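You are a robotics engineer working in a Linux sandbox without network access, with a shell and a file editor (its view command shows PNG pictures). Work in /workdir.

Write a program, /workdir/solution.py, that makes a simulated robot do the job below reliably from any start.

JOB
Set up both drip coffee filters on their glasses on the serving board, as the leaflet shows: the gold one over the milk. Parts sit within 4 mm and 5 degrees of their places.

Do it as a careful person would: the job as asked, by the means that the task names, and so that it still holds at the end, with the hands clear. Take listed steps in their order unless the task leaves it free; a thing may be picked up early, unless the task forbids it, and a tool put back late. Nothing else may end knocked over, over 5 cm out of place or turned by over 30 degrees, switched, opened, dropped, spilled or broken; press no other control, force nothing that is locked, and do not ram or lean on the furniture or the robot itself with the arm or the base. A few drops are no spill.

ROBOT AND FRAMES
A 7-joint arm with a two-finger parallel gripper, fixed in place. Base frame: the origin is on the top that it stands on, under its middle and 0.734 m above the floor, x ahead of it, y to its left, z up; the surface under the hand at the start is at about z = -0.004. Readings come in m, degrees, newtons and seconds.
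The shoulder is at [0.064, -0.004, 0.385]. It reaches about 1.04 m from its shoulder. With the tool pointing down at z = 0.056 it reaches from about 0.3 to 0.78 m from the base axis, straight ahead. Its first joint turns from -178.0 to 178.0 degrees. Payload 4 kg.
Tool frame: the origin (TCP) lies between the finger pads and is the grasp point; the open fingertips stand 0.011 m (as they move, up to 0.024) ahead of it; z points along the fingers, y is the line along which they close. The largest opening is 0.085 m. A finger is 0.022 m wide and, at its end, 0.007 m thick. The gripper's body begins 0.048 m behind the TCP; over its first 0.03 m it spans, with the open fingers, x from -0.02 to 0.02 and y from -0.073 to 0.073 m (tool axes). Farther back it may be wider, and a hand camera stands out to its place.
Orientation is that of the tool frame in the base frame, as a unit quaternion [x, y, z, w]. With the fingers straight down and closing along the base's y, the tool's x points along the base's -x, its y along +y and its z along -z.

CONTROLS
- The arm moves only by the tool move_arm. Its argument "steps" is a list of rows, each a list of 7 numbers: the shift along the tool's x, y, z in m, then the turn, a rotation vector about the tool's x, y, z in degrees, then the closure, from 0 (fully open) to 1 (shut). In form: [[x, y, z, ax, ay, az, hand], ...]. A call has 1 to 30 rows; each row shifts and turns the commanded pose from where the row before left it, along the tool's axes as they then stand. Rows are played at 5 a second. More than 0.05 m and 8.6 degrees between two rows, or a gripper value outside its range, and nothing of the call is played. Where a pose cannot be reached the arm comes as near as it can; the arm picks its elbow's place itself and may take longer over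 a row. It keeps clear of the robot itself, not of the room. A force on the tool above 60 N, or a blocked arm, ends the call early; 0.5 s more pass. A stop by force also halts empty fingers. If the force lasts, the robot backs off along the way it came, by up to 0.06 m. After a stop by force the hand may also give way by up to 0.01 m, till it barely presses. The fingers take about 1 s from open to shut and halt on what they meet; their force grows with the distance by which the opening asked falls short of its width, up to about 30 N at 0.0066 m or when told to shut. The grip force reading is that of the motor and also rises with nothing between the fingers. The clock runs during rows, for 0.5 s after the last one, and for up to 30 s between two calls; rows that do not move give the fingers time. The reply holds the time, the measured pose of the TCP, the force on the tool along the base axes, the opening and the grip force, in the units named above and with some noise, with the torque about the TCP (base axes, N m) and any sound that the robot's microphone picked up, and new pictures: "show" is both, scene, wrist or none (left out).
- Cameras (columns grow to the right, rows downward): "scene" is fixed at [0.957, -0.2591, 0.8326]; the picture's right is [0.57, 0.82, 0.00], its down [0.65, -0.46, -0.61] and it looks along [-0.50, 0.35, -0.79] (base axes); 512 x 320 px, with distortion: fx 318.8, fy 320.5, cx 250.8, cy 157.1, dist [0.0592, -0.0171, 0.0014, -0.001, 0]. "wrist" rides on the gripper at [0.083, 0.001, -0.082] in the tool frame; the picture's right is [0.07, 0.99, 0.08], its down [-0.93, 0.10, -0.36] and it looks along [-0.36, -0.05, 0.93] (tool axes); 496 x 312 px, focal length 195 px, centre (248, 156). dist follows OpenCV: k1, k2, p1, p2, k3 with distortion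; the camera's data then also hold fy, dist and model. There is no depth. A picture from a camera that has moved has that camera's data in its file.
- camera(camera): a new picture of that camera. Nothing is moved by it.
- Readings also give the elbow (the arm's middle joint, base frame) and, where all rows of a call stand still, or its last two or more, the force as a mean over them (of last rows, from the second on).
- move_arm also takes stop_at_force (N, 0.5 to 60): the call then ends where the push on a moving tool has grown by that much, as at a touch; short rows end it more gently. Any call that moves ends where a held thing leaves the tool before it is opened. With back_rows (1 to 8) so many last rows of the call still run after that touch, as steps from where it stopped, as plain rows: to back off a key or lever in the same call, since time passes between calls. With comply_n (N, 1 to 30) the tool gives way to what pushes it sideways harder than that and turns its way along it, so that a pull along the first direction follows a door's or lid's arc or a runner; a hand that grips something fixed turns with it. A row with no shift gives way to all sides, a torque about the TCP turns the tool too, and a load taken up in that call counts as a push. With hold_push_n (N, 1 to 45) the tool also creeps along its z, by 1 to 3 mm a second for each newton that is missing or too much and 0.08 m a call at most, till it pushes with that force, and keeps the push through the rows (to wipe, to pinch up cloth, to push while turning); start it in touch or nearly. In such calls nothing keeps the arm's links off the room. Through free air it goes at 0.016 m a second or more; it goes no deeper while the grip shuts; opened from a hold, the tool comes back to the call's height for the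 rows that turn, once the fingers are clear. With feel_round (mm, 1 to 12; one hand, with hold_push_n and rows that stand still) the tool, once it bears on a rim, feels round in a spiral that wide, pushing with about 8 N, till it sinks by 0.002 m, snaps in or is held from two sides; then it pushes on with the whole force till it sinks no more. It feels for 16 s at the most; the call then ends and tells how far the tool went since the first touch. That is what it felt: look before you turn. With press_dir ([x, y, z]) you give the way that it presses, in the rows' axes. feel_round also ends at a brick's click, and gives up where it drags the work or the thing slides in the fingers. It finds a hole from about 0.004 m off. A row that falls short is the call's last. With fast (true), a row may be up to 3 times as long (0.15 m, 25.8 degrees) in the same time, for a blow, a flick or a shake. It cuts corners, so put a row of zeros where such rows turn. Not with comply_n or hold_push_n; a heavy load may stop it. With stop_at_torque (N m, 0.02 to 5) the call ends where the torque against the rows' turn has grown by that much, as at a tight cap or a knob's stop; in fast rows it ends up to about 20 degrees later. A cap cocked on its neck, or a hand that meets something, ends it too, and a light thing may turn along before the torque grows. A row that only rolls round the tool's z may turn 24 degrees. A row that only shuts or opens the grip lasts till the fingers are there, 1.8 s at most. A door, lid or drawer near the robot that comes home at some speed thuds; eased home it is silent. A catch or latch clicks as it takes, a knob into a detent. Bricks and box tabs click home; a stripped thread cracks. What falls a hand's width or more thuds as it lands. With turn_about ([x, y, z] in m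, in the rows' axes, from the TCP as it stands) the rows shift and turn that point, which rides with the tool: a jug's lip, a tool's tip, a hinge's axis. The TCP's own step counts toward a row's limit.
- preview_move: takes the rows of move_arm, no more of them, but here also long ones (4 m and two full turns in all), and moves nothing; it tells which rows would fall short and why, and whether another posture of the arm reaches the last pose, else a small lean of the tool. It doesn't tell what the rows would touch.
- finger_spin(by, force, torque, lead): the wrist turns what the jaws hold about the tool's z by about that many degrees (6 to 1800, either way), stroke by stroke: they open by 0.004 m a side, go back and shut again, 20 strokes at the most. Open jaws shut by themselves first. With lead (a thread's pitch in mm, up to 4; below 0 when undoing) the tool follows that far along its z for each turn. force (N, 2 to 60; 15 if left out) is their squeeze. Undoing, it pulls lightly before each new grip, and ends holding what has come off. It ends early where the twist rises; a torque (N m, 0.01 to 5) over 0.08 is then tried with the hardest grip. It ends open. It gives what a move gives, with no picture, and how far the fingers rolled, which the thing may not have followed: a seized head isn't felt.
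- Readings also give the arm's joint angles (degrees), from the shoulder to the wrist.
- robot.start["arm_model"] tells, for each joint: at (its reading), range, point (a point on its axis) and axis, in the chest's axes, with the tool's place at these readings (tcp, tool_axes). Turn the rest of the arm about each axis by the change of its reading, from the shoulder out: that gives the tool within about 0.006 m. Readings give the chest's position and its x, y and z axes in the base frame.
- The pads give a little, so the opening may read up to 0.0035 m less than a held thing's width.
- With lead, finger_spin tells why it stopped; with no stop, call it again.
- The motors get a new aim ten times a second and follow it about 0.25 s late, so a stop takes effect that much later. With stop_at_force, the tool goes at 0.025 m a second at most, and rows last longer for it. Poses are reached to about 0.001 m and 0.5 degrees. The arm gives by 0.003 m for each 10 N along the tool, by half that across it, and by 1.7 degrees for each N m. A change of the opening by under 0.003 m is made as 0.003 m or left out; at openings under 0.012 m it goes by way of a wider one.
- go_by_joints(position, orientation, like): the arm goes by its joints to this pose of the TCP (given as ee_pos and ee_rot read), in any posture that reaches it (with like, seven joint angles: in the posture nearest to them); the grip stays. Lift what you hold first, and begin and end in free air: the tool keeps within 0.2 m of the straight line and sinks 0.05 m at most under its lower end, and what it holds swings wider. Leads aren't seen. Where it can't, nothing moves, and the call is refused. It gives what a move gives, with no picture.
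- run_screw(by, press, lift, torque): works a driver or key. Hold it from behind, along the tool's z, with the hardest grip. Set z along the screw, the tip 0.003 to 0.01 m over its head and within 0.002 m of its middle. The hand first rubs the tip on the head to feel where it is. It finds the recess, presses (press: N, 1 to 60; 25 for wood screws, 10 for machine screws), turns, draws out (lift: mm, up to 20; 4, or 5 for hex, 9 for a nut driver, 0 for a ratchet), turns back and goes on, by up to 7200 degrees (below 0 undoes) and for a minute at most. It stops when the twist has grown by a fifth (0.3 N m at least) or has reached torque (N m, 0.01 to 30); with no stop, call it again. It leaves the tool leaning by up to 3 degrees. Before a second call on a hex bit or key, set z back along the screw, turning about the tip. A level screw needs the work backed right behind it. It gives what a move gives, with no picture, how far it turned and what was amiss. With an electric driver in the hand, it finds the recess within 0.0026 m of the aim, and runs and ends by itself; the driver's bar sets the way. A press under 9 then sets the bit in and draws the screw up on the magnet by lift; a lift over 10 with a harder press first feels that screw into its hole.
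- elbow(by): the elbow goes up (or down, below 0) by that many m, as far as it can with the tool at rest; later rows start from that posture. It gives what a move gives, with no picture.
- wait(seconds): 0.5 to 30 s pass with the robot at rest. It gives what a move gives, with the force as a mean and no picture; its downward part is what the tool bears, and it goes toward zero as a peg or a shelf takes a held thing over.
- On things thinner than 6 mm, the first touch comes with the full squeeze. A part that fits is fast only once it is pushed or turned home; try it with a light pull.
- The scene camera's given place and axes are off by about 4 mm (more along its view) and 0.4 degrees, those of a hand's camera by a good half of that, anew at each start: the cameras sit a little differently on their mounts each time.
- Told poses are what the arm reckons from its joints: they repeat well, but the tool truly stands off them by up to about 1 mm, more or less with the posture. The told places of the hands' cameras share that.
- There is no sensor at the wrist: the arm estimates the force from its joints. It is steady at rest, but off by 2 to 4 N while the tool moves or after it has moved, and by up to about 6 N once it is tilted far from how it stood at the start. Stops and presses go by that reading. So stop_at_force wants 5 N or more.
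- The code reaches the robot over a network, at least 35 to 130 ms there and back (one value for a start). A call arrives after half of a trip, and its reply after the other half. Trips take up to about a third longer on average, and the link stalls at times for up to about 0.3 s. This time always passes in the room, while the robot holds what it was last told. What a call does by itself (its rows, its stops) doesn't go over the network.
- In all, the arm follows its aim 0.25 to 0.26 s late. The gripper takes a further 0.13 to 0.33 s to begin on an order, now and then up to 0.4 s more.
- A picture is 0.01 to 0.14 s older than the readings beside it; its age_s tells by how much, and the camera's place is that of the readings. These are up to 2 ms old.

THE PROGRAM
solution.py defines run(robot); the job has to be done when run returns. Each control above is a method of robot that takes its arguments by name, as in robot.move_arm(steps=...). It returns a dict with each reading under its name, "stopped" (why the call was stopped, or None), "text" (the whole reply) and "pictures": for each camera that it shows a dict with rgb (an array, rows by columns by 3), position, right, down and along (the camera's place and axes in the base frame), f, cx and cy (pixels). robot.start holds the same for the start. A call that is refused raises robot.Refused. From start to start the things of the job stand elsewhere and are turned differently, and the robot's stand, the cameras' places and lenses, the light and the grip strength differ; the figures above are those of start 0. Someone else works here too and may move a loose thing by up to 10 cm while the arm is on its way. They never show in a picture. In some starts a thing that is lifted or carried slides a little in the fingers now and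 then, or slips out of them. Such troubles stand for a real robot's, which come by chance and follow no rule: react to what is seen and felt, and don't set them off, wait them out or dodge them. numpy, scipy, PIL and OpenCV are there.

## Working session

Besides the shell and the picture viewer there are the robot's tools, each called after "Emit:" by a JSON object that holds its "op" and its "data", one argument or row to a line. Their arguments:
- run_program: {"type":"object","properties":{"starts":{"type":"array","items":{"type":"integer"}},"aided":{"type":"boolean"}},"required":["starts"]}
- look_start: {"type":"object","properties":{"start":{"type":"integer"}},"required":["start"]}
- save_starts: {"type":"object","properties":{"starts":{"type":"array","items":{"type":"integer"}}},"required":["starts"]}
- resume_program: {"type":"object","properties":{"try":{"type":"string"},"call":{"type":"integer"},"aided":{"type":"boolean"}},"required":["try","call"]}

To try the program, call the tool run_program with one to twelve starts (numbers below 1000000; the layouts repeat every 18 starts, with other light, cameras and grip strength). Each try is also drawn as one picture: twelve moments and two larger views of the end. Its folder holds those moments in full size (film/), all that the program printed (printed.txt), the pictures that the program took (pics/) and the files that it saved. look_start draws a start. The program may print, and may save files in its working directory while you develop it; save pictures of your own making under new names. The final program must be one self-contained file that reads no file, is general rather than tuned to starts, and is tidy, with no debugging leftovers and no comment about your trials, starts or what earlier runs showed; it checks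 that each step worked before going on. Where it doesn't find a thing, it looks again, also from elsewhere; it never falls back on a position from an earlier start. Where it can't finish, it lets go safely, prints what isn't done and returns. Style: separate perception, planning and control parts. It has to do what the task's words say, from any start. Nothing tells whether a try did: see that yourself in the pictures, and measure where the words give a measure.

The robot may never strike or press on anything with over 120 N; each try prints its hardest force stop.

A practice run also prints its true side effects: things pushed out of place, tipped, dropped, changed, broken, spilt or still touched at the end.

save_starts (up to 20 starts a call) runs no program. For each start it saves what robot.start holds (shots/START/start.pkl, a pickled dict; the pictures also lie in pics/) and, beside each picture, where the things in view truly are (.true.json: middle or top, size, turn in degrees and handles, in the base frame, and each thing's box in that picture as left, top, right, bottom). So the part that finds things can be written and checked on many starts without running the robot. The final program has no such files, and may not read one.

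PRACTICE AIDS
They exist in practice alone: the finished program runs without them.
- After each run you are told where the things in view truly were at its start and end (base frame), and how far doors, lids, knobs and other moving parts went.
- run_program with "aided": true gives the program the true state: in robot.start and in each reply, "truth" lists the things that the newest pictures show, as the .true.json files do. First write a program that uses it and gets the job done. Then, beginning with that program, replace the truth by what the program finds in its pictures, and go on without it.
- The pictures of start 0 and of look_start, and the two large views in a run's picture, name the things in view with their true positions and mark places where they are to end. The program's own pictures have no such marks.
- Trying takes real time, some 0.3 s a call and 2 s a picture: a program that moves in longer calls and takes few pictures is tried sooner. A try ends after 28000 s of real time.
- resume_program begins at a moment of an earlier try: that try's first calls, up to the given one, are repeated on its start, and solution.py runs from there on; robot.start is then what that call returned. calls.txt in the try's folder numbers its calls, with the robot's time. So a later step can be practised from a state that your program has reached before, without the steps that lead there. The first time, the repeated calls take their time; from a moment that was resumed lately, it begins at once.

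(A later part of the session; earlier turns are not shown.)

View /workdir/my/t.png

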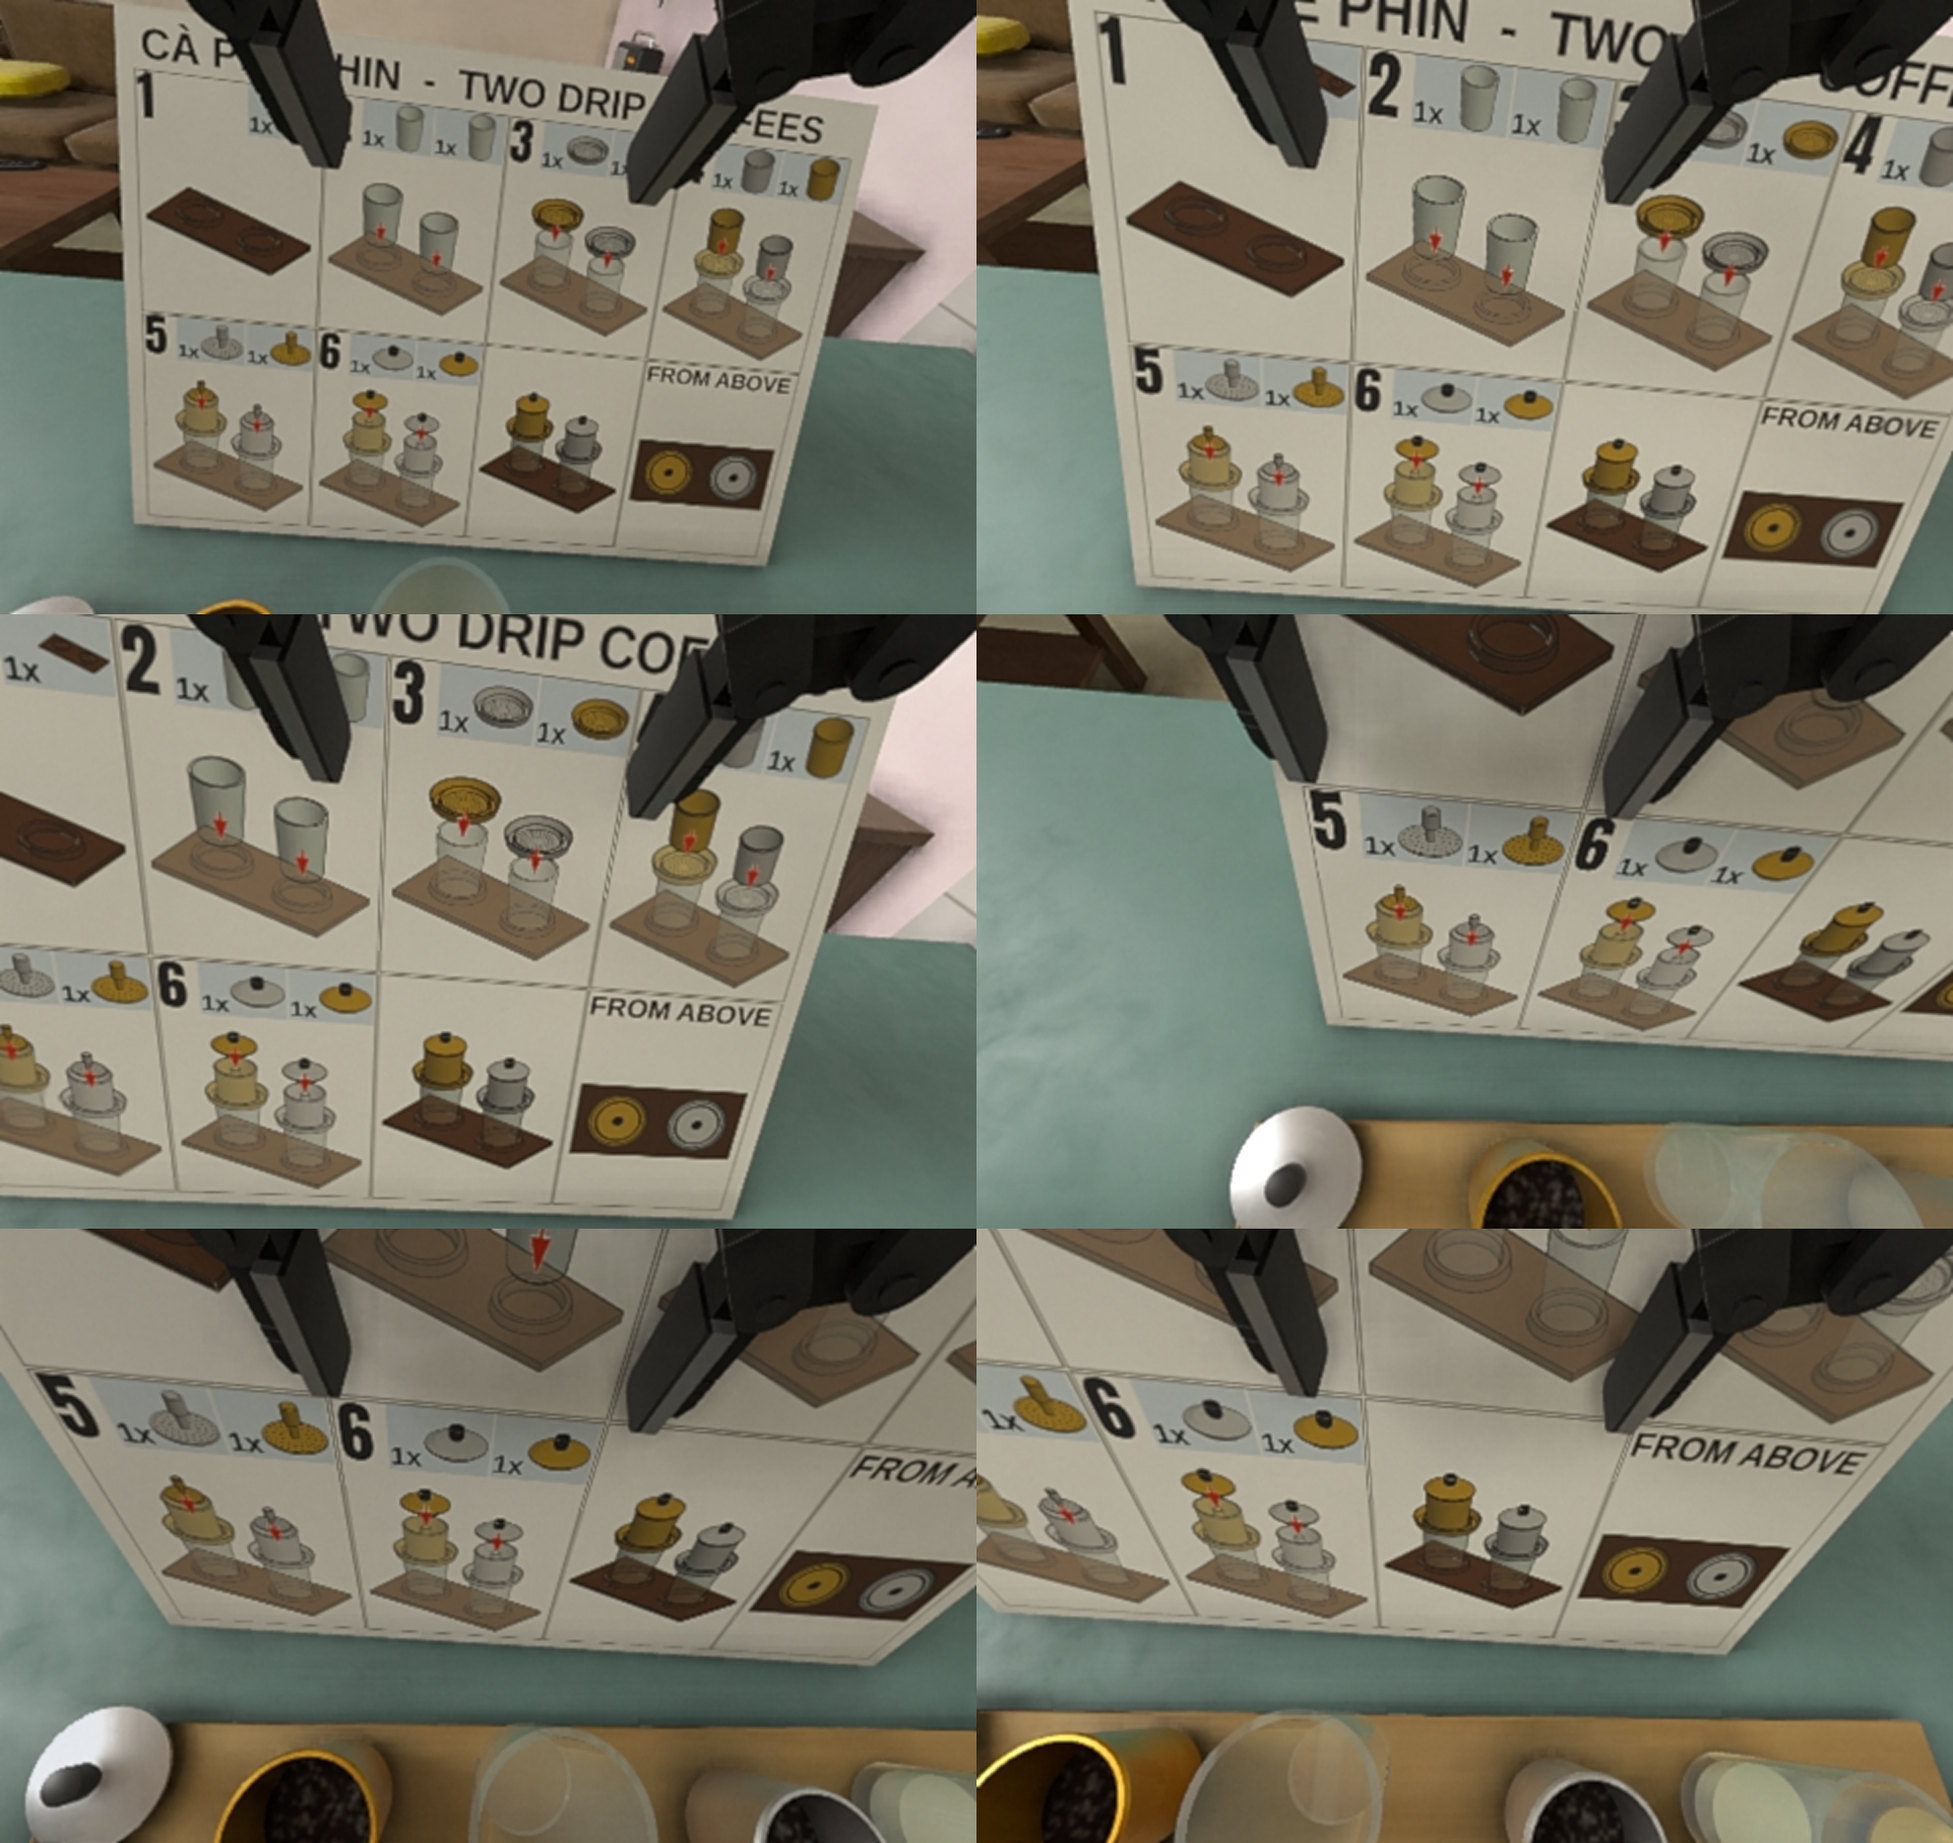

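View /workdir/my/t2.png

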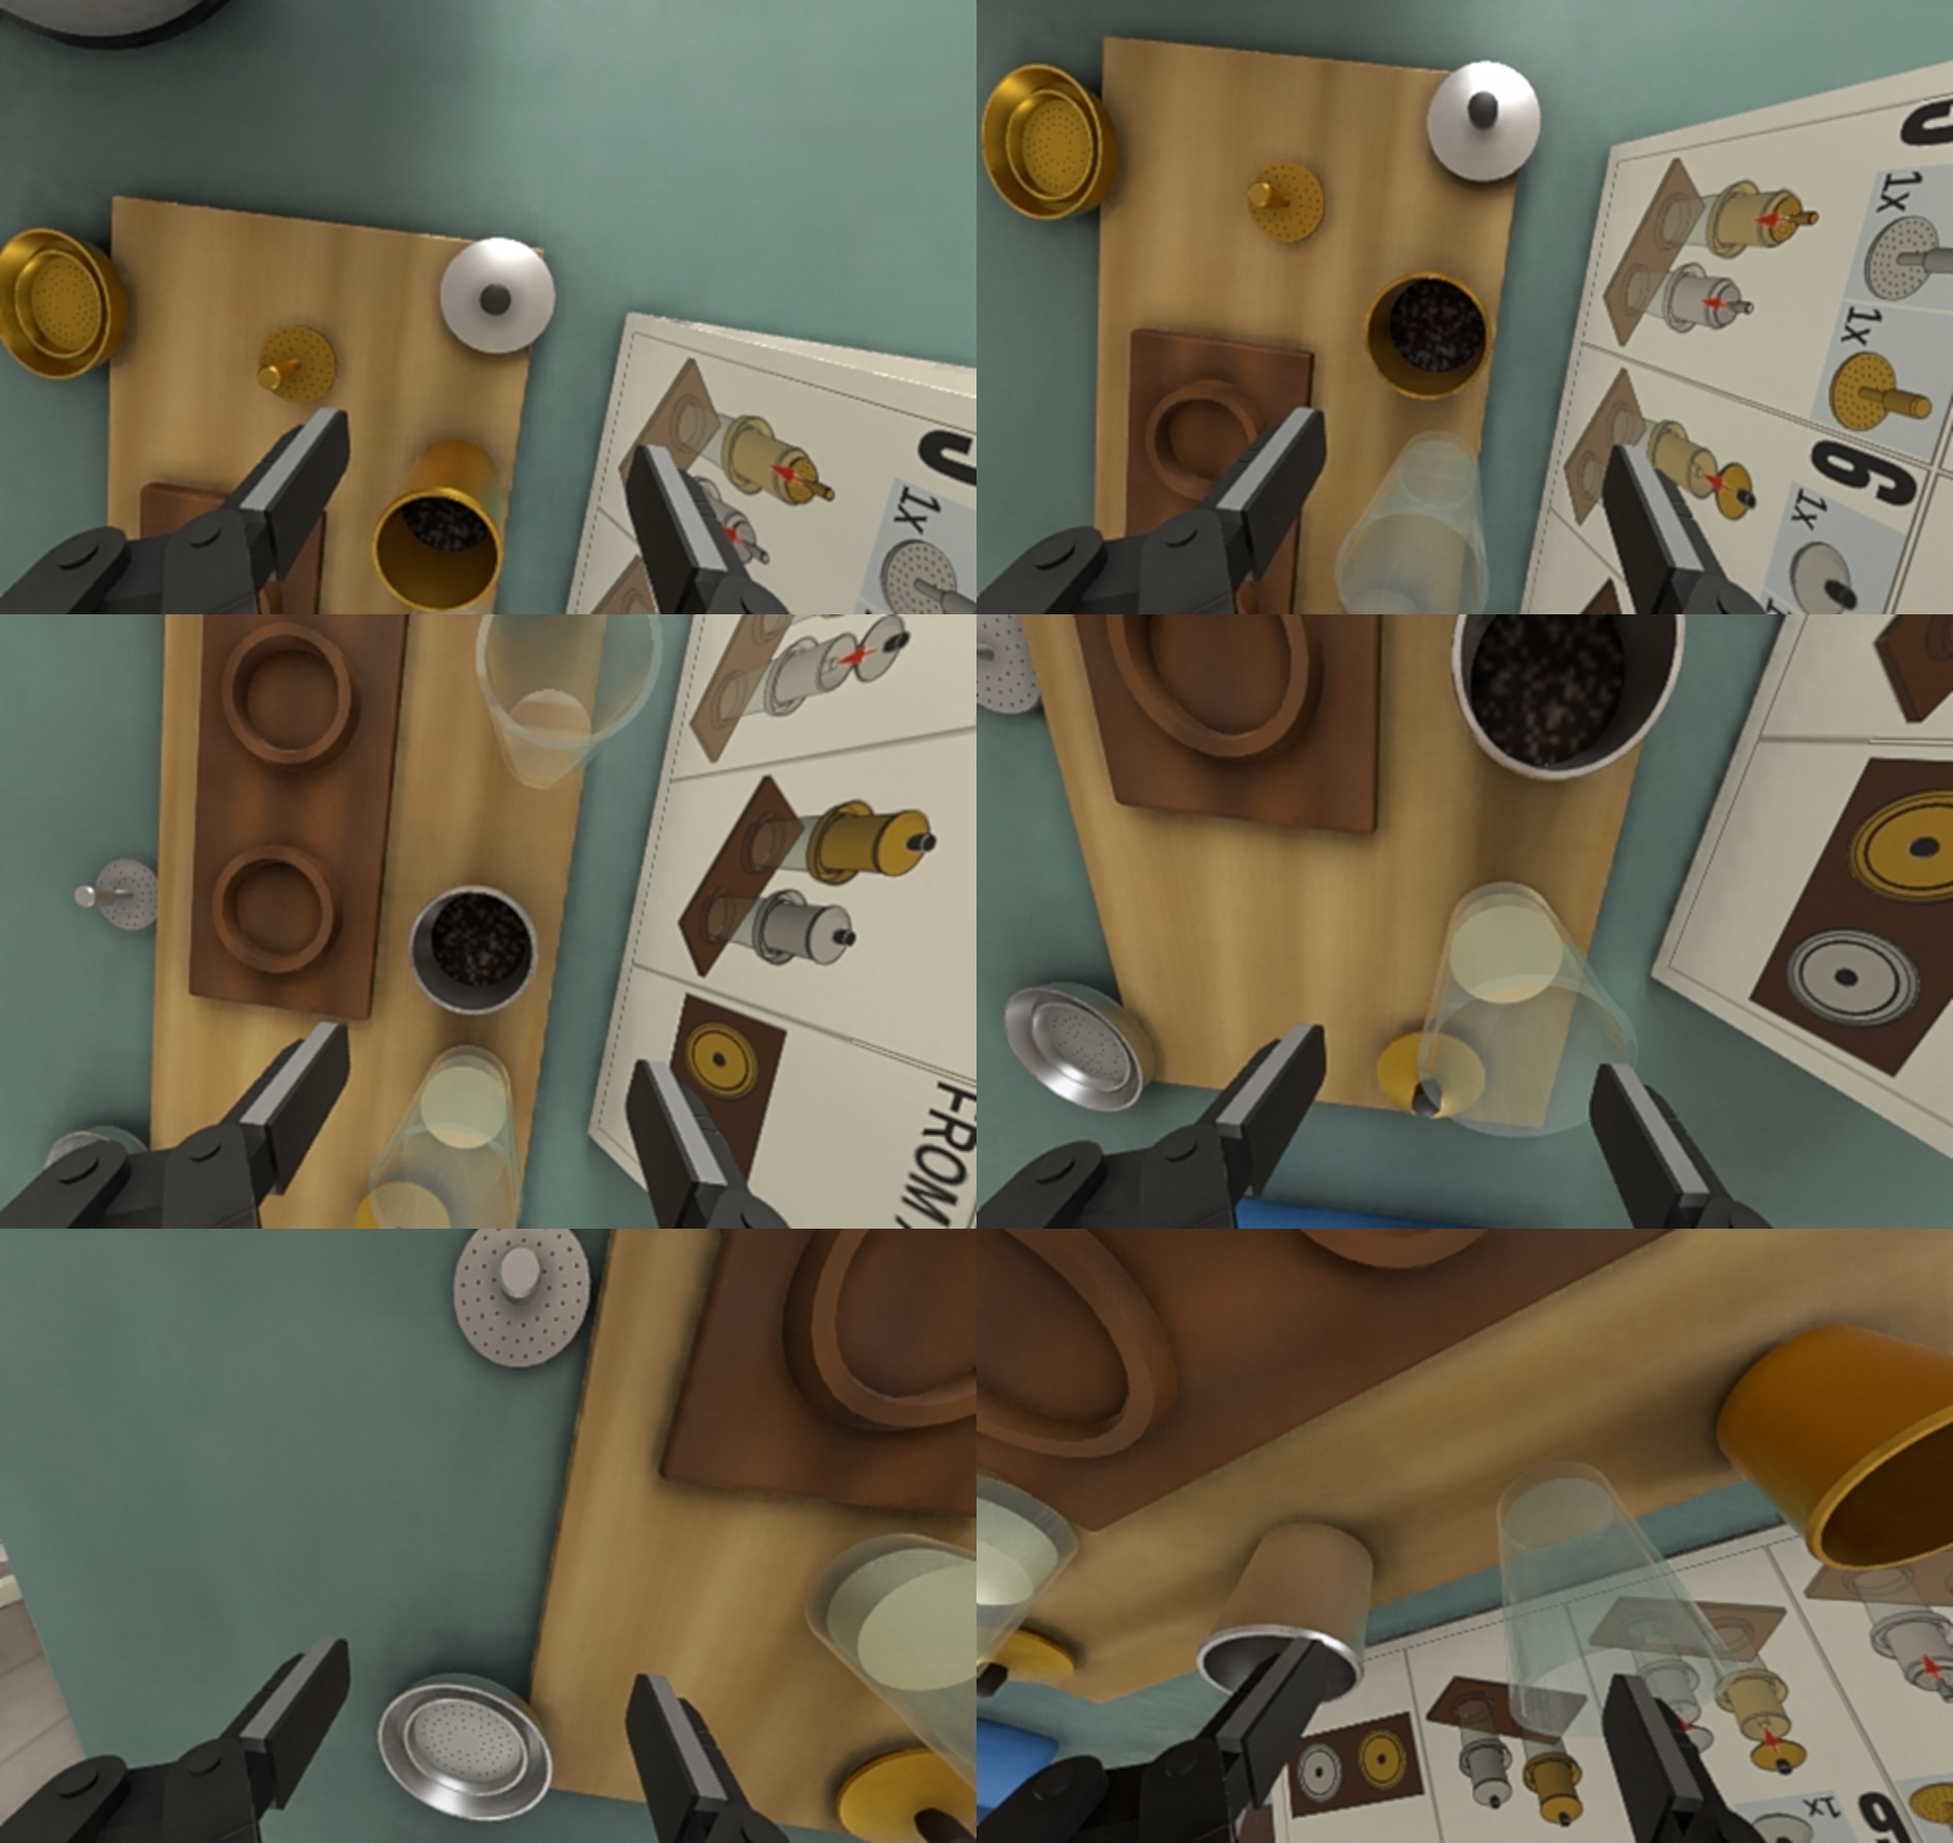

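```bash
cd /workdir; mkdir -p dev; cat > dev/exlib.py <<'E'
import numpy as np, pickle, time
from scipy.spatial.transform import Rotation as Rot
SH=np.array([0.06,0,0.3848]); HL=0.3095
def pose(r): return np.array(r['ee_pos']), Rot.from_quat(r['ee_rot']).as_matrix()
def rz(a): return Rot.from_euler('z',a,degrees=True).as_matrix()
def az(p): return np.degrees(np.arctan2(p[1]-SH[1],p[0]-SH[0]))
def frame(yaw,z=(0,0,-1)):
    """tool x heads along yaw, then swung so that tool z = z"""
    z=np.array(z,float); z/=np.linalg.norm(z)
    c=np.cross([0,0,-1],z); s=np.linalg.norm(c)
    S=Rot.from_rotvec(c/s*np.arctan2(s,-z[2])).as_matrix() if s>1e-9 else np.eye(3)
    return S@rz(yaw)@np.diag([1.,-1,-1])
def unframe(R):
    x=frame(0,R[:,2]).T@R[:,0]
    return -np.degrees(np.arctan2(x[1],x[0])),R[:,2]
def reach(p,z=(0,0,-1)):
    z=np.array(z,float); z/=np.linalg.norm(z); a=np.radians(az(p)); t=np.array([-np.sin(a),np.cos(a),0])
    for d in sorted(np.arange(-45,45.1,1),key=abs):
        zz=Rot.from_rotvec(t*np.radians(d)).apply(z); w=p-HL*zz-SH
        if 0.262<np.linalg.norm(w)<0.722 and np.hypot(*w[:2])>0.2: return zz
    return z
class Ex:
    def __init__(s,robot):
        s.robot=robot; s.r=robot.start; s.log=[s.r]; s.g=0; s.T={}
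        s.note(s.r)
        p,R=pose(s.r)
        if 'wrist' in s.r['pictures']:
            w=s.r['pictures']['wrist']; s.cp=R.T@(w['position']-p); s.ca=R.T@w['along']
    def note(s,r,tag=None):
        if 'ee_pos' in r: s.r=r
        r['tag']=tag; s.log.append(r)
        for t in r.get('truth',[]): s.T[t['name']]=t
        return r
    def state(s):
        p,R=pose(s.r); yaw,z=unframe(R); roll=(yaw-az(p)); q7=s.r['joint angles'][6]
        roll=q7+(roll-q7+180)%360-180
        return p,R,az(p)+roll,z
    def go(s,p,roll=None,z=(0,0,-1),show='none',step=0.04,tag=None,fix=True,yaw=None,still=2,**kw):
        p=np.array(p,float); p0,R0,y0,z0=s.state(); y1=yaw if yaw is not None else y0 if roll is None else az(p)+roll
        z1=reach(p,z) if fix else np.array(z,float)/np.linalg.norm(z)
        n=int(max(np.linalg.norm(p-p0)/step,(abs(y1-y0)+np.degrees(np.arccos(np.clip(z0@z1,-1,1))))/7))+1
        rows=[];pk,Rk=p0,R0
        for k in range(1,n+1):
            f=k/n; q=p0+f*(p-p0); zz=z0+f*(z1-z0); R=frame(y0+f*(y1-y0),reach(q,zz) if fix and k<n else zz)
            rv=np.degrees(Rot.from_matrix(Rk.T@R).as_rotvec()); m=int(np.linalg.norm(rv)/8.5)+1
            for j in range(m):
                rows.append([*(Rk.T@(q-pk)/m),*(rv/m),s.g]); Rk=Rk@Rot.from_rotvec(np.radians(rv/m)).as_matrix()
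            pk=q
        rows+=[[0]*6+[s.g]]*still
        rows=[[float(x) for x in q] for q in rows]
        for i in range(0,len(rows),30):
            r=s.note(s.robot.move_arm(steps=rows[i:i+30],show=show if i+30>=len(rows) else 'none',**kw),tag)
            if r['stopped']: break
        pm,Rm=pose(r); ex={k:v for k,v in r.items() if k not in s.log[0] and k!='tag'}
        print(tag,'err',np.round((pm-p)*1000,1),np.round(np.degrees(Rot.from_matrix(R.T@Rm).as_rotvec()),2),r['stopped'],r['t'],np.round(r['joint angles']).astype(int),r['ft_force'],r['gripper_width'],ex)
        return r
    def grip(s,g,show='none',tag=None,n=3):
        s.g=g; r=s.note(s.robot.move_arm(steps=[[0,0,0,0,0,0,float(g)]]*n,show=show),tag)
        print('grip',g,r['gripper_width'],r['grasp_force'],r['t'],r['ee_pos'],r['ft_force'],r['stopped'],{k:v for k,v in r.items() if k not in s.log[0] and k!='tag'}); return r
    def save(s): pickle.dump(s.log,open('log.pkl','wb'))
E
cat dev/exlib.py - > solution.py <<'E'
def run(robot):
    e=Ex(robot); p=pose(e.r)[0]
    e.go([p[0],p[1],0.38]); e.go([0.45,0.05,0.38],0,show='both',tag='top')
    r=e.note(robot.elbow(by=0.3)); print(r['text'])
    for g in(0.1,0.2,0.3,0.4,0.5,0.6,0.7,0.8,0.9,1.0,0): e.grip(g,'wrist' if g in(0.3,0.6,0.9) else 'none',tag='g')
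    print(robot.camera(camera='wrist').keys())
    for x in(0.25,0.4,0.55,0.68):
        e.go([x,0.08,0.22],0,show='wrist',tag='survey')
    for n,rolls,h in [('silver filter dish',(-130,-60,30,130),0.07),('silver filter press',(130,30,-50,-130),0.075),('serving board',(-130,-50,50,130),0.12),('gold filter dish',(110,30,-40,-110),0.07),('gold filter press',(-110,-30,50),0.09),('silver filter lid',(50,-30,-110),0.09),('gold filter chamber',(-110,-30,50),0.12),('plain glass',(50,-30,-110),0.12),('silver filter chamber',(-110,-30,50),0.12),('milk glass',(50,-30,-110),0.12),('gold filter lid',(-110,-30,70),0.11)]:
        c=np.array(e.T[n]['centre'])
        e.go([*pose(e.r)[0][:2],0.15]); e.go([*c[:2],0.15],rolls[0])
        for ro in rolls: e.go([*c[:2],h],ro,show='wrist',tag=n)
    e.save()
E
```

```text
(no output)
```

Emit:
{"op": "run_program", "data": {
  "starts": [0],
  "aided": true
}}

```text
start 0: the program ran to its end; ended at 177 s after 78 calls; force stops 0; side effects: none; picture: runs/004_start0/film.png
truly, at the start (base frame, m): milk glass middle [0.63, 0.193, 0.048], turned -47.0 degrees; gold filter dish middle [0.259, -0.014, 0.007], turned -6.0 degrees; gold filter chamber middle [0.341, 0.217, 0.035], turned 27.0 degrees; gold filter press middle [0.281, 0.125, 0.022], turned 21.0 degrees; gold filter lid middle [0.721, 0.16, 0.022], turned -54.0 degrees; plain glass middle [0.431, 0.221, 0.048], turned 89.0 degrees; silver filter dish middle [0.725, -0.039, 0.007], turned 128.0 degrees; silver filter chamber middle [0.538, 0.194, 0.035], turned -90.0 degrees; silver filter press middle [0.533, -0.028, 0.011], turned -80.0 degrees; silver filter lid middle [0.234, 0.233, 0.022], turned -155.0 degrees; leaflet middle [0.456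, 0.382, 0.129], turned -5.0 degrees; coffee work board middle [0.479, 0.121, 0.002], turned -3.0 degrees; serving board middle [0.477, 0.084, 0.017], turned -3.0 degrees
truly, at the end (base frame, m): milk glass middle [0.63, 0.193, 0.048], turned -47.0 degrees; gold filter dish middle [0.259, -0.014, 0.007], turned -6.0 degrees; gold filter chamber middle [0.341, 0.217, 0.035], turned 27.0 degrees; gold filter press middle [0.281, 0.125, 0.022], turned 21.0 degrees; gold filter lid middle [0.721, 0.16, 0.022], turned -54.0 degrees; plain glass middle [0.431, 0.221, 0.048], turned 89.0 degrees; silver filter dish middle [0.725, -0.039, 0.007], turned 128.0 degrees; silver filter chamber middle [0.538, 0.194, 0.035], turned -90.0 degrees; silver filter press middle [0.533, -0.028, 0.011], turned -80.0 degrees; silver filter lid middle [0.234, 0.233, 0.022], turned -155.0 degrees; yellow t-shirt middle [0.971, 0.111, 0.032], its own corners (two of the hem, then the upper outer ends) [[1.05, 0.111, 0.002], [0.978, 0.107, 0.002], [0.927, 0.212, 0.001], [1.022, 0.031, 0.001]], the middle of its top edge [0.889, 0.138, 0.005], 20% lying open; coffee work board middle [0.479, 0.121, 0.002], turned -3.0 degrees; serving board middle [0.477, 0.084, 0.017], turned -3.0 degrees; blue washing tray middle [0.975, 0.12, 0.022], turned 87.0 degrees; leaflet middle [0.456, 0.382, 0.129], turned -5.0 degrees
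 45  53  39  93 -41  50   3] [-0.7, 0.6, 0.8] 0.0848 {'mean force': [-0.62, 0.69, 0.78], "joints allow a turn about the tool's z of": [200.0, -250.0]}
silver filter chamber err [-1.  -0.3 -0.1] [0.03 0.16 0.07] None 154.5 [ 33  48  18  93 -20  42  67] [0.1, 0.8, 1.6] 0.0848 {'mean force': [-0.01, 0.94, 1.35], "joints allow a turn about the tool's z of": [280.0, -170.0]}
None err [ 0.  -0.1  0. ] [-0.16  0.03 -0.  ] None 155.6 [ 34  46  21  92 -20  46  67] [-0.3, 0.6, 1.7] 0.0848 {'mean force': [-0.5, 0.4, 2.08], "joints allow a turn about the tool's z of": [280.0, -170.0]}
None err [ 0.3  0.  -0.1] [-0.19 -0.13 -0.2 ] None 157.2 [ 29  55  21  70 -20  58  63] [-0.4, 1.5, -1.1] 0.0848 {'mean force': [-0.04, 1.39, -0.72], "joints allow a turn about the tool's z of": [260.0, -150.0]}
milk glass err [-0.5  0.3 -0.2] [ 0.16 -0.03 -0.2 ] None 158.4 [ 28  57  20  71 -20  55  64] [0.0, 0.1, 0.0] 0.0848 {'mean force': [0.07, 0.22, -0.28], "joints allow a turn about the tool's z of": [260.0, -160.0]}
milk glass err [ 0.1  0.4 -0.6] [ 0.11 -0.01  0.3 ] None 161.8 [ 37  61  38  72 -38  60  -6] [-0.7, -0.2, 1.8] 0.0848 {'mean force': [-0.76, 0.05, 1.43], "joints allow a turn about the tool's z of": [180.0, -240.0]}
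milk glass err [-0.2  0.   1.2] [ 0.16 -0.   -0.16] None 165.2 [ 43  65  54  72 -52  67 -78] [-0.2, 0.6, 1.0] 0.0848 {'mean force': [-0.07, 0.53, 0.85], "joints allow a turn about the tool's z of": [100.0, -320.0]}
None err [0.1 0.2 0.6] [-0.16 -0.16 -0.  ] None 166.3 [ 43  63  54  71 -50  70 -79] [-0.5, 0.9, -0.1] 0.0848 {'mean force': [-0.59, 0.69, 0.7], "joints allow a turn about the tool's z of": [100.0, -310.0]}
None err [-0.1  0.3 -0.7] [ 0.09  0.24 -0.07] None 167.9 [ 30  71  55  45 -52  81 -90] [0.1, 0.2, 1.0] 0.0848 {'mean force': [-0.08, 0.53, 0.87], "joints allow a turn about the tool's z of": [90.0, -280.0]}
gold filter lid err [ 0.1 -0.3 -0.1] [-0.25 -0.07 -0.07] None 169.1 [ 29  74  53  46 -52  77 -90] [0.7, 1.0, 0.8] 0.0848 {'mean force': [0.69, 0.69, 0.15], "joints allow a turn about the tool's z of": [90.0, -290.0]}
gold filter lid err [0.3 0.  0.4] [0.13 0.1  0.05] None 172.5 [ 27  72  43  46 -43  74 -12] [-0.6, 1.1, 1.6] 0.0848 {'mean force': [-0.65, 1.16, 1.38], "joints allow a turn about the tool's z of": [170.0, -210.0]}
gold filter lid err [ 0.4 -0.8  0.2] [-0.32  0.02  0.09] None 176.5 [ 22  69  28  46 -27  69  82] [-0.4, 1.8, 0.6] 0.0848 {'mean force': [-0.33, 1.63, 0.61], "joints allow a turn about the tool's z of": [270.0, -110.0]}
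```

```bash
cd /workdir; cut -c1-260 runs/004_start0/printed.txt | head -70
```

```text
None err [-0.2  0.1  0.9] [ 0.  0. -0.] None 1.4 [ 41  25  -9  79   4  76 130] [-1.3, 0.9, -0.6] 0.0853 {'mean force': [-1.2, 0.86, -0.26], "joints allow a turn about the tool's z of": [360.0, -50.0]}
top err [ 0.7 -0.4  0.4] [ 0.24 -0.1   0.08] None 7.3 [32 14 32 97 -8 71  9] [0.2, 1.6, -0.5] 0.0853 {'mean force': [0.16, 1.59, -0.15], "joints allow a turn about the tool's z of": [240.0, -170.0]}
t: 8.2
ee_pos: [0.4506, 0.0497, 0.3805]
ee_rot: [0.998, 0.063, -0.001, -0.002]
ft_force: [0.1, 1.6, -0.3]
torque: [-0.24, 0.04, -0.05]
gripper_width: 0.0853
grasp_force: 0.1
joint angles: [31.8, 14.2, 31.7, 96.8, -8.0, 71.3, 8.9]
elbow: [0.1538, 0.051, 0.792]
out of reach, approached as far as the arm can: row 1
chest position: [-0.0, 0.0001, 0.3848]
chest axes: [[1.0, 0.0, 0.0], [0.0, 1.0, 0.0], [0.0, 0.0, 1.0]]
grip 0.1 0.0772 0.0 9.8 [0.4506, 0.0498, 0.3805] [0.1, 1.6, -0.2] None {'mean force': [0.09, 1.72, -0.3], "joints allow a turn about the tool's z of": [240.0, -170.0]}
grip 0.2 0.0684 0.0 11.4 [0.4506, 0.0498, 0.3804] [0.1, 1.7, -0.2] None {'mean force': [0.1, 1.74, -0.27], "joints allow a turn about the tool's z of": [240.0, -170.0]}
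grip 0.3 0.0593 0.0 12.9 [0.4506, 0.0497, 0.3804] [0.0, 1.6, -0.4] None {'mean force': [0.12, 1.73, -0.29], "joints allow a turn about the tool's z of": [240.0, -170.0]}
grip 0.4 0.0512 0.0 14.5 [0.4506, 0.0497, 0.3804] [0.3, 1.7, 0.0] None {'mean force': [0.12, 1.72, -0.31], "joints allow a turn about the tool's z of": [240.0, -170.0]}
grip 0.5 0.0424 0.0 16.1 [0.4506, 0.0497, 0.3803] [0.2, 1.6, -0.4] None {'mean force': [0.14, 1.75, -0.29], "joints allow a turn about the tool's z of": [240.0, -170.0]}
grip 0.6 0.0343 0.0 17.7 [0.4506, 0.0497, 0.3803] [0.2, 1.8, -0.5] None {'mean force': [0.14, 1.74, -0.28], "joints allow a turn about the tool's z of": [240.0, -170.0]}
grip 0.7 0.0252 0.1 19.3 [0.4506, 0.0497, 0.3802] [0.1, 1.8, -0.1] None {'mean force': [0.11, 1.72, -0.25], "joints allow a turn about the tool's z of": [240.0, -170.0]}
grip 0.8 0.0172 0.0 20.7 [0.4506, 0.0496, 0.3802] [0.0, 1.6, -0.2] None {'mean force': [0.12, 1.73, -0.21], "joints allow a turn about the tool's z of": [240.0, -170.0]}
grip 0.9 0.0088 0.1 22.3 [0.4506, 0.0496, 0.3801] [0.1, 1.8, -0.5] None {'mean force': [0.12, 1.72, -0.24], "joints allow a turn about the tool's z of": [240.0, -170.0]}
grip 1.0 0.0 24.2 23.9 [0.4506, 0.0496, 0.3801] [0.0, 1.9, -0.1] None {'mean force': [0.11, 1.73, -0.24], "joints allow a turn about the tool's z of": [240.0, -170.0]}
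grip 0 0.0848 0.0 26.4 [0.4506, 0.0495, 0.38] [0.0, 1.6, -0.2] None {'mean force': [0.08, 1.74, -0.2], "joints allow a turn about the tool's z of": [240.0, -170.0]}
dict_keys(['stopped', 'text', 'taken', 'truth', 'pictures'])
survey err [-0.2  0.1 -0.2] [-0.08 -0.06  0.22] None 28.9 [ 41   9  21 142  -5  33   7] [0.4, 1.9, 0.0] 0.0848 {'mean force': [0.09, 2.22, -0.73], "joints allow a turn about the tool's z of": [280.0, -180.0]}
survey err [1.  0.7 0.2] [-0.03  0.23 -0.54] None 30.7 [ 32  22  24 121 -14  39  16] [-1.0, 0.4, -0.3] 0.0848 {'mean force': [-0.39, 0.46, -0.11], "joints allow a turn about the tool's z of": [250.0, -250.0]}
survey err [-1.1 -0.4 -0.8] [ 0.13 -0.22  0.21] None 32.5 [ 24  38  24  92 -18  54  16] [-0.7, 1.0, 0.7] 0.0848 {'mean force': [-0.25, 1.07, 0.72], "joints allow a turn about the tool's z of": [230.0, -220.0]}
survey err [ 0.7 -0.2  0.9] [-0.01  0.23  0.01] None 34.2 [ 17  53  23  60 -20  71  11] [0.6, 1.0, 0.0] 0.0848 {'mean force': [0.64, 0.97, 0.29], "joints allow a turn about the tool's z of": [200.0, -190.0]}
None err [0.1 0.1 0.1] [ 0.    0.   -0.11] None 35.6 [ 17  58  22  63 -21  62  12] [-0.9, 0.7, 1.2] 0.0848 {'mean force': [-0.54, 0.8, 0.5], "joints allow a turn about the tool's z of": [210.0, -200.0]}
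None err [-1.   0.  -0.2] [-0.09  0.21  0.34] None 40.8 [  13   68   48   50  -45   76 -110] [-0.1, 0.8, -0.4] 0.0848 {'mean force': [-0.28, 1.16, -0.2], "joints allow a turn about the tool's z of": [70.0, -310.0]}
silver filter dish err [ 0.4 -0.1  0. ] [ 0.15 -0.06 -0.28] None 42.2 [  13   74   47   52  -49   70 -108] [0.2, 0.1, 0.7] 0.0848 {'mean force': [0.14, -0.02, 0.12], "joints allow a turn about the tool's z of": [70.0, -320.0]}
silver filter dish err [ 0.8 -0.1  0.5] [-0.1   0.06  0.4 ] None 45.3 [  9  72  36  51 -38  66 -43] [-0.7, 1.0, 0.0] 0.0848 {'mean force': [-0.55, 0.96, 0.14], "joints allow a turn about the tool's z of": [140.0, -250.0]}
silver filter dish err [-0.3  0.3  0.4] [ 0.11  0.03 -0.29] None 48.9 [  3  70  19  51 -20  62  40] [0.2, 0.9, 0.2] 0.0848 {'mean force': [0.1, 0.89, 0.23], "joints allow a turn about the tool's z of": [230.0, -160.0]}
silver filter dish err [-0.4 -0.3  0.4] [-0.31 -0.1   0.13] None 52.9 [ -4  69  -2  51   1  60 129] [0.0, 0.9, 1.0] 0.0848 {'mean force': [-0.05, 0.74, 0.98], "joints allow a turn about the tool's z of": [330.0, -60.0]}
None err [0.6 0.4 0.2] [ 0.1  -0.05  0.  ] None 54.3 [ -4  63   0  49   0  68 130] [-0.4, 0.5, 0.5] 0.0848 {'mean force': [-0.29, 0.58, 1.08], "joints allow a turn about the tool's z of": [330.0, -50.0]}
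None err [-0.5  0.   0.4] [ 0.1  -0.05  0.2 ] None 56.3 [ -4  41  -1 100   1  39 129] [-0.3, 1.5, 0.9] 0.0848 {'mean force': [-0.46, 1.74, 0.84], "joints allow a turn about the tool's z of": [360.0, -100.0]}
silver filter press err [-0.1  0.4 -0.2] [ 0.1  -0.05 -0.41] None 57.6 [ -4  50  -2 101   2  30 128] [-0.3, 0.9, 1.1] 0.0848 {'mean force': [0.0, 0.92, 0.6], "joints allow a turn about the tool's z of": [360.0, -100.0]}
silver filter press err [ 0.3  0.6 -0.5] [0.42 0.22 0.01] None 61.6 [ 11  51  23 102 -34  34  60] [0.5, 1.5, 1.2] 0.0848 {'mean force': [0.51, 1.38, 1.29], "joints allow a turn about the tool's z of": [260.0, -200.0]}
silver filter press err [-0.6 -0.5 -0.4] [ 0.  0. -0.] None 65.0 [ 22  56  42 102 -54  44  -5] [-0.8, 1.0, 0.5] 0.0848 {'mean force': [-0.71, 0.84, 0.5], "joints allow a turn about the tool's z of": [180.0, -280.0]}
silver filter press err [ 0.3 -0.2 -0.5] [0.17 0.2  0.09] None 68.4 [ 30  63  57 103 -66  54 -77] [1.1, 0.4, 0.9] 0.0848 {'mean force': [0.97, 0.24, 0.85], "joints allow a turn about the tool's z of": [100.0, -360.0]}
None err [-0.1  0.5  0.3] [-0.11 -0.05 -0.  ] None 69.8 [ 33  56  63 101 -58  62 -82] [0.0, 1.1, -0.7] 0.0848 {'mean force': [-0.15, 1.0, 0.03], "joints allow a turn about the tool's z of": [100.0, -360.0]}
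None err [0.3 0.  0.5] [ 0.16 -0.04  0.21] None 71.6 [ 50  51  62 111 -57  55 -78] [-0.4, 1.3, 1.2] 0.0848 {'mean force': [-0.65, 1.63, 1.51], "joints allow a turn about the tool's z of": [110.0, -360.0]}
serving board err [-0.5  0.  -0.5] [ 0.16 -0.04  0.21] None 72.8 [ 48  54  58 112 -61  52 -75] [0.3, 1.4, 0.2] 0.0848 {'mean force': [0.47, 1.49, -0.17], "joints allow a turn about the tool's z of": [110.0, -360.0]}
serving board err [ 0.7 -0.1 -0.2] [-0.33 -0.25 -0.07] None 76.1 [ 39  47  41 111 -47  41  -7] [0.1, 1.2, 0.4] 0.0848 {'mean force': [0.15, 1.04, 0.33], "joints allow a turn about the tool's z of": [190.0, -280.0]}
serving board err [ 0.2 -0.1 -0.7] [ 0.02  0.41 -0.2 ] None 80.1 [ 21  41  15 111 -20  30  69] [-1.1, 1.3, 0.1] 0.0848 {'mean force': [-0.93, 1.31, 0.15], "joints allow a turn about the tool's z of": [290.0, -180.0]}
serving board err [ 0.3 -0.2  0.7] [ 0.18 -0.18  0.03] None 83.5 [  8  41  -4 110   7  29 124] [-0.4, 2.5, 0.5] 0.0848 {'mean force': [-0.39, 2.62, 0.53], "joints allow a turn about the tool's z of": [360.0, -100.0]}
None err [-0.1 -0.8  0. ] [ 0.04  0.11 -0.11] None 84.7 [  7  37  -6 110   6  34 125] [0.3, 0.3, 0.6] 0.0848 {'mean force': [-0.11, 0.22, 0.88], "joints allow a turn about the tool's z of": [360.0, -100.0]}
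None err [-0.8  1.4 -0.4] [-0.04 -0.11  0.32] None 87.0 [ -2  26   2 142  -2  22 112] [0.2, 1.2, 1.3] 0.0848 {'mean force': [-0.28, 0.95, 1.04], "joints allow a turn about the tool's z of": [360.0, -170.0]}
gold filter dish err [0.5 0.5 0. ] [ 0.05 -0.01 -0.37] None 88.4 [ -4  44   0 141  -1   7 112] [0.0, 1.2, 1.4] 0.0848 {'mean force': [0.12, 0.89, 0.55], "joints allow a turn about the tool's z of": [360.0, -140.0]}
gold filter dish err [-0.2 -0.4 -0.2] [ 0.1  -0.22  0.06] None 91.8 [  2  44   9 141 -42   9  73] [-0.5, 0.0, 1.1] 0.0848 {'mean force': [-0.44, 0.0, 1.28], "joints allow a turn about the tool's z of": [290.0, -220.0]}
gold filter dish err [ 0.3 -0.8  0.2] [0.36 0.15 0.12] None 95.0 [ 12  46  23 142 -68  17  31] [-1.2, 1.1, 0.4] 0.0848 {'mean force': [-1.13, 1.3, 0.3], "joints allow a turn about the tool's z of": [220.0, -290.0]}
gold filter dish err [-0.1  0.6  0.3] [-0.19  0.09 -0.06] None 98.2 [ 24  50  38 142 -74  29 -32] [0.4, 1.3, 0.2] 0.0848 {'mean force': [0.39, 1.49, 0.14], "joints allow a turn about the tool's z of": [150.0, -360.0]}
None err [-0.5  0.   0. ] [-0.1  -0.03  0.22] None 99.7 [ 37  36  58 143 -50  38 -51] [-0.6, 0.4, 0.4] 0.0848 {'mean force': [-0.9, 0.2, 1.55], "joints allow a turn about the tool's z of": [170.0, -360.0]}
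None err [-0.2  0.1 -0.1] [ 0.06  0.25 -0.32] None 102.3 [ 63  30  45 142 -56  25 -50] [-1.0, 0.0, 0.4] 0.0848 {'mean force': [-0.78, 0.32, 0.35], "joints allow a turn about the tool's z of": [150.0, -360.0]}
gold filter press err [ 0.2 -0.2 -0.3] [ 0.05 -0.19  0.16] None 103.7 [ 48  41  26 142 -81  17 -27] [-0.3, 0.5, 0.9] 0.0848 {'mean force': [-0.4, 0.59, 0.44], "joints allow a turn about the tool's z of": [150.0, -360.0]}
gold filter press err [-0.1 -0.2 -0.5] [-0.04  0.02 -0.05] None 107.1 [ 36  39   9 141 -69   6  39] [-0.1, 0.9, 0.8] 0.0848 {'mean force': [-0.1, 0.82, 0.75], "joints allow a turn about the tool's z of": [230.0, -290.0]}
gold filter press err [ 0.   0.  -0.4] [ 0.21 -0.09  0.04] None 110.5 [ 31  39   2 141 -27   3  77] [0.1, 1.2, 0.3] 0.0848 {'mean force': [-0.22, 1.26, 0.25], "joints allow a turn about the tool's z of": [310.0, -210.0]}
None err [-0.7  0.1  0.1] [-0.01 -0.16  0.32] None 111.9 [ 42  26  16 142 -26  15  77] [-0.2, 0.4, -0.1] 0.0848 {'mean force': [-0.34, 0.33, 0.6], "joints allow a turn about the tool's z of": [310.0, -210.0]}
None err [-0.1 -0.4 -0.2] [-0.16 -0.02 -0.4 ] None 113.7 [ 64  28  13 135 -19  19  70] [-0.5, -0.1, 0.5] 0.0848 {'mean force': [-0.65, 0.56, 0.67], "joints allow a turn about the tool's z of": [310.0, -200.0]}
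silver filter lid err [ 0.  -0.1  0.5] [-0.16 -0.02 -0.08] None 115.1 [ 56  39   4 136 -23   5  73] [0.0, 0.2, 1.2] 0.0848 {'mean force': [-0.23, 0.65, 0.53], "joints allow a turn about the tool's z of": [310.0, -200.0]}
silver filter lid err [0.5 0.4 0.3] [0.   0.   0.18] None 118.5 [ 64  39  14 137 -61  10  31] [0.0, 0.7, 1.5] 0.0848 {'mean force': [0.04, 0.75, 1.43], "joints allow a turn about the tool's z of": [230.0, -280.0]}
silver filter lid err [-0.1 -0.5  0.1] [ 0.26 -0.01 -0.03] None 121.9 [ 77  42  32 137 -77  22 -32] [0.7, 1.0, -0.1] 0.0848 {'mean force': [0.5, 0.94, -0.02], "joints allow a turn about the tool's z of": [150.0, -360.0]}
None err [0.5 0.6 0. ] [-0.1   0.05 -0.  ] None 123.3 [ 90  36  52 136 -56  34 -50] [0.7, 0.3, 0.2] 0.0848 {'mean force': [0.77, 0.33, 1.06], "joints allow a turn about the tool's z of": [140.0, -360.0]}
None err [ 0.3 -0.6 -0.5] [-0.14 -0.19  0.02] None 124.9 [ 75  42  55 124 -54  43 -55] [0.1, 0.4, -0.2] 0.0848 {'mean force': [0.08, 0.83, -0.09], "joints allow a turn about the tool's z of": [140.0, -350.0]}
gold filter chamber err [-0.6  0.   0.1] [-0.05  0.32  0.02] None 126.1 [ 73  45  50 125 -60  39 -51] [-0.8, 0.2, 0.0] 0.0848 {'mean force': [-0.61, 0.3, -0.63], "joints allow a turn about the tool's z of": [140.0, -350.0]}
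gold filter chamber err [-0.1  0.3  0.1] [ 0.11  0.01 -0.  ] None 129.5 [ 60  39  31 125 -45  28  14] [-0.5, 0.5, 1.4] 0.0848 {'mean force': [-0.19, 0.59, 1.26], "joints allow a turn about the tool's z of": [220.0, -270.0]}
gold filter chamber err [-0.7  0.9 -0.2] [-0.08  0.08 -0.22] None 132.9 [ 46  36  11 124 -18  21  68] [0.4, 0.6, 0.8] 0.0848 {'mean force': [0.52, 0.48, 0.83], "joints allow a turn about the tool's z of": [300.0, -190.0]}
None err [ 0.3 -0.3  0.2] [-0.08  0.08  0.  ] None 134.1 [ 47  32  13 124 -16  26  66] [-0.5, 0.8, 1.0] 0.0848 {'mean force': [-0.76, 0.84, 1.19], "joints allow a turn about the tool's z of": [300.0, -190.0]}
```

```bash
cd /workdir; cat > dev/viz.py <<'E'
import pickle,cv2,numpy as np
def sheet(ims,cols,path='/workdir/my/t.png',scale=1,labels=None,bgr=False):
    out=[]
    for i,im in enumerate(ims):
        im=np.ascontiguousarray(im if bgr or im.ndim==2 else im[...,::-1])
        if im.ndim==2: im=np.dstack([im]*3)
        im=np.clip(im,0,255).astype(np.uint8)
        if scale!=1: im=cv2.resize(im,None,fx=scale,fy=scale,interpolation=cv2.INTER_CUBIC if scale>1 else cv2.INTER_AREA)
        if labels is not None: cv2.putText(im,str(labels[i]),(3,14),0,0.45,(0,0,255),1,cv2.LINE_AA)
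        out.append(im)
    h=max(i.shape[0] for i in out);w=max(i.shape[1] for i in out)
    S=np.zeros((h*((len(out)+cols-1)//cols),w*cols,3),np.uint8)
    for i,im in enumerate(out): S[i//cols*h:i//cols*h+im.shape[0],i%cols*w:i%cols*w+im.shape[1]]=im
    cv2.imwrite(path,S)
def proj(c,P):
    d=np.asarray(P)-c['position']; z=d@c['along']; x=d@c['right']/z; y=d@c['down']/z
    if 'dist' in c:
        k1,k2,p1,p2,k3=c['dist']; r=x*x+y*y; g=1+k1*r+k2*r*r+k3*r**3
        x,y=x*g+2*p1*x*y+p2*(r+2*x*x),y*g+p1*(r+2*y*y)+2*p2*x*y
    return np.stack([c['cx']+c['f']*x,c['cy']+c.get('fy',c['f'])*y],-1)
def crop(c,P,half=0.055,n=320):
    u=proj(c,P); r=half*c['f']/((np.asarray(P)-c['position'])@c['along']); s=n/(2*r)
    M=np.array([[s,0,n/2-s*u[0]],[0,s,n/2-s*u[1]]])
    return cv2.warpAffine(c['rgb'],M,(n,n),flags=cv2.INTER_CUBIC),M
E
cd dev; python3 -c "
from viz import *
L=pickle.load(open('../runs/004_start0/log.pkl','rb'))
T={t['name']:t for t in L[0]['truth']}
S=[r for r in L if r.get('tag') in('top','survey','g') and r['pictures']]
sheet([r['pictures']['wrist']['rgb'] for r in S]+[S[0]['pictures']['scene']['rgb']],3)
S=[(i,r) for i,r in enumerate(L) if r.get('tag') in T and r['tag']!='serving board']
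sheet([crop(r['pictures']['wrist'],T[r['tag']]['centre'],max(T[r['tag']]['size'])*0.85,300)[0] for i,r in S][:30],6,'/workdir/my/t2.png',labels=[i for i,r in S])
"
```

```text
(no output)
```

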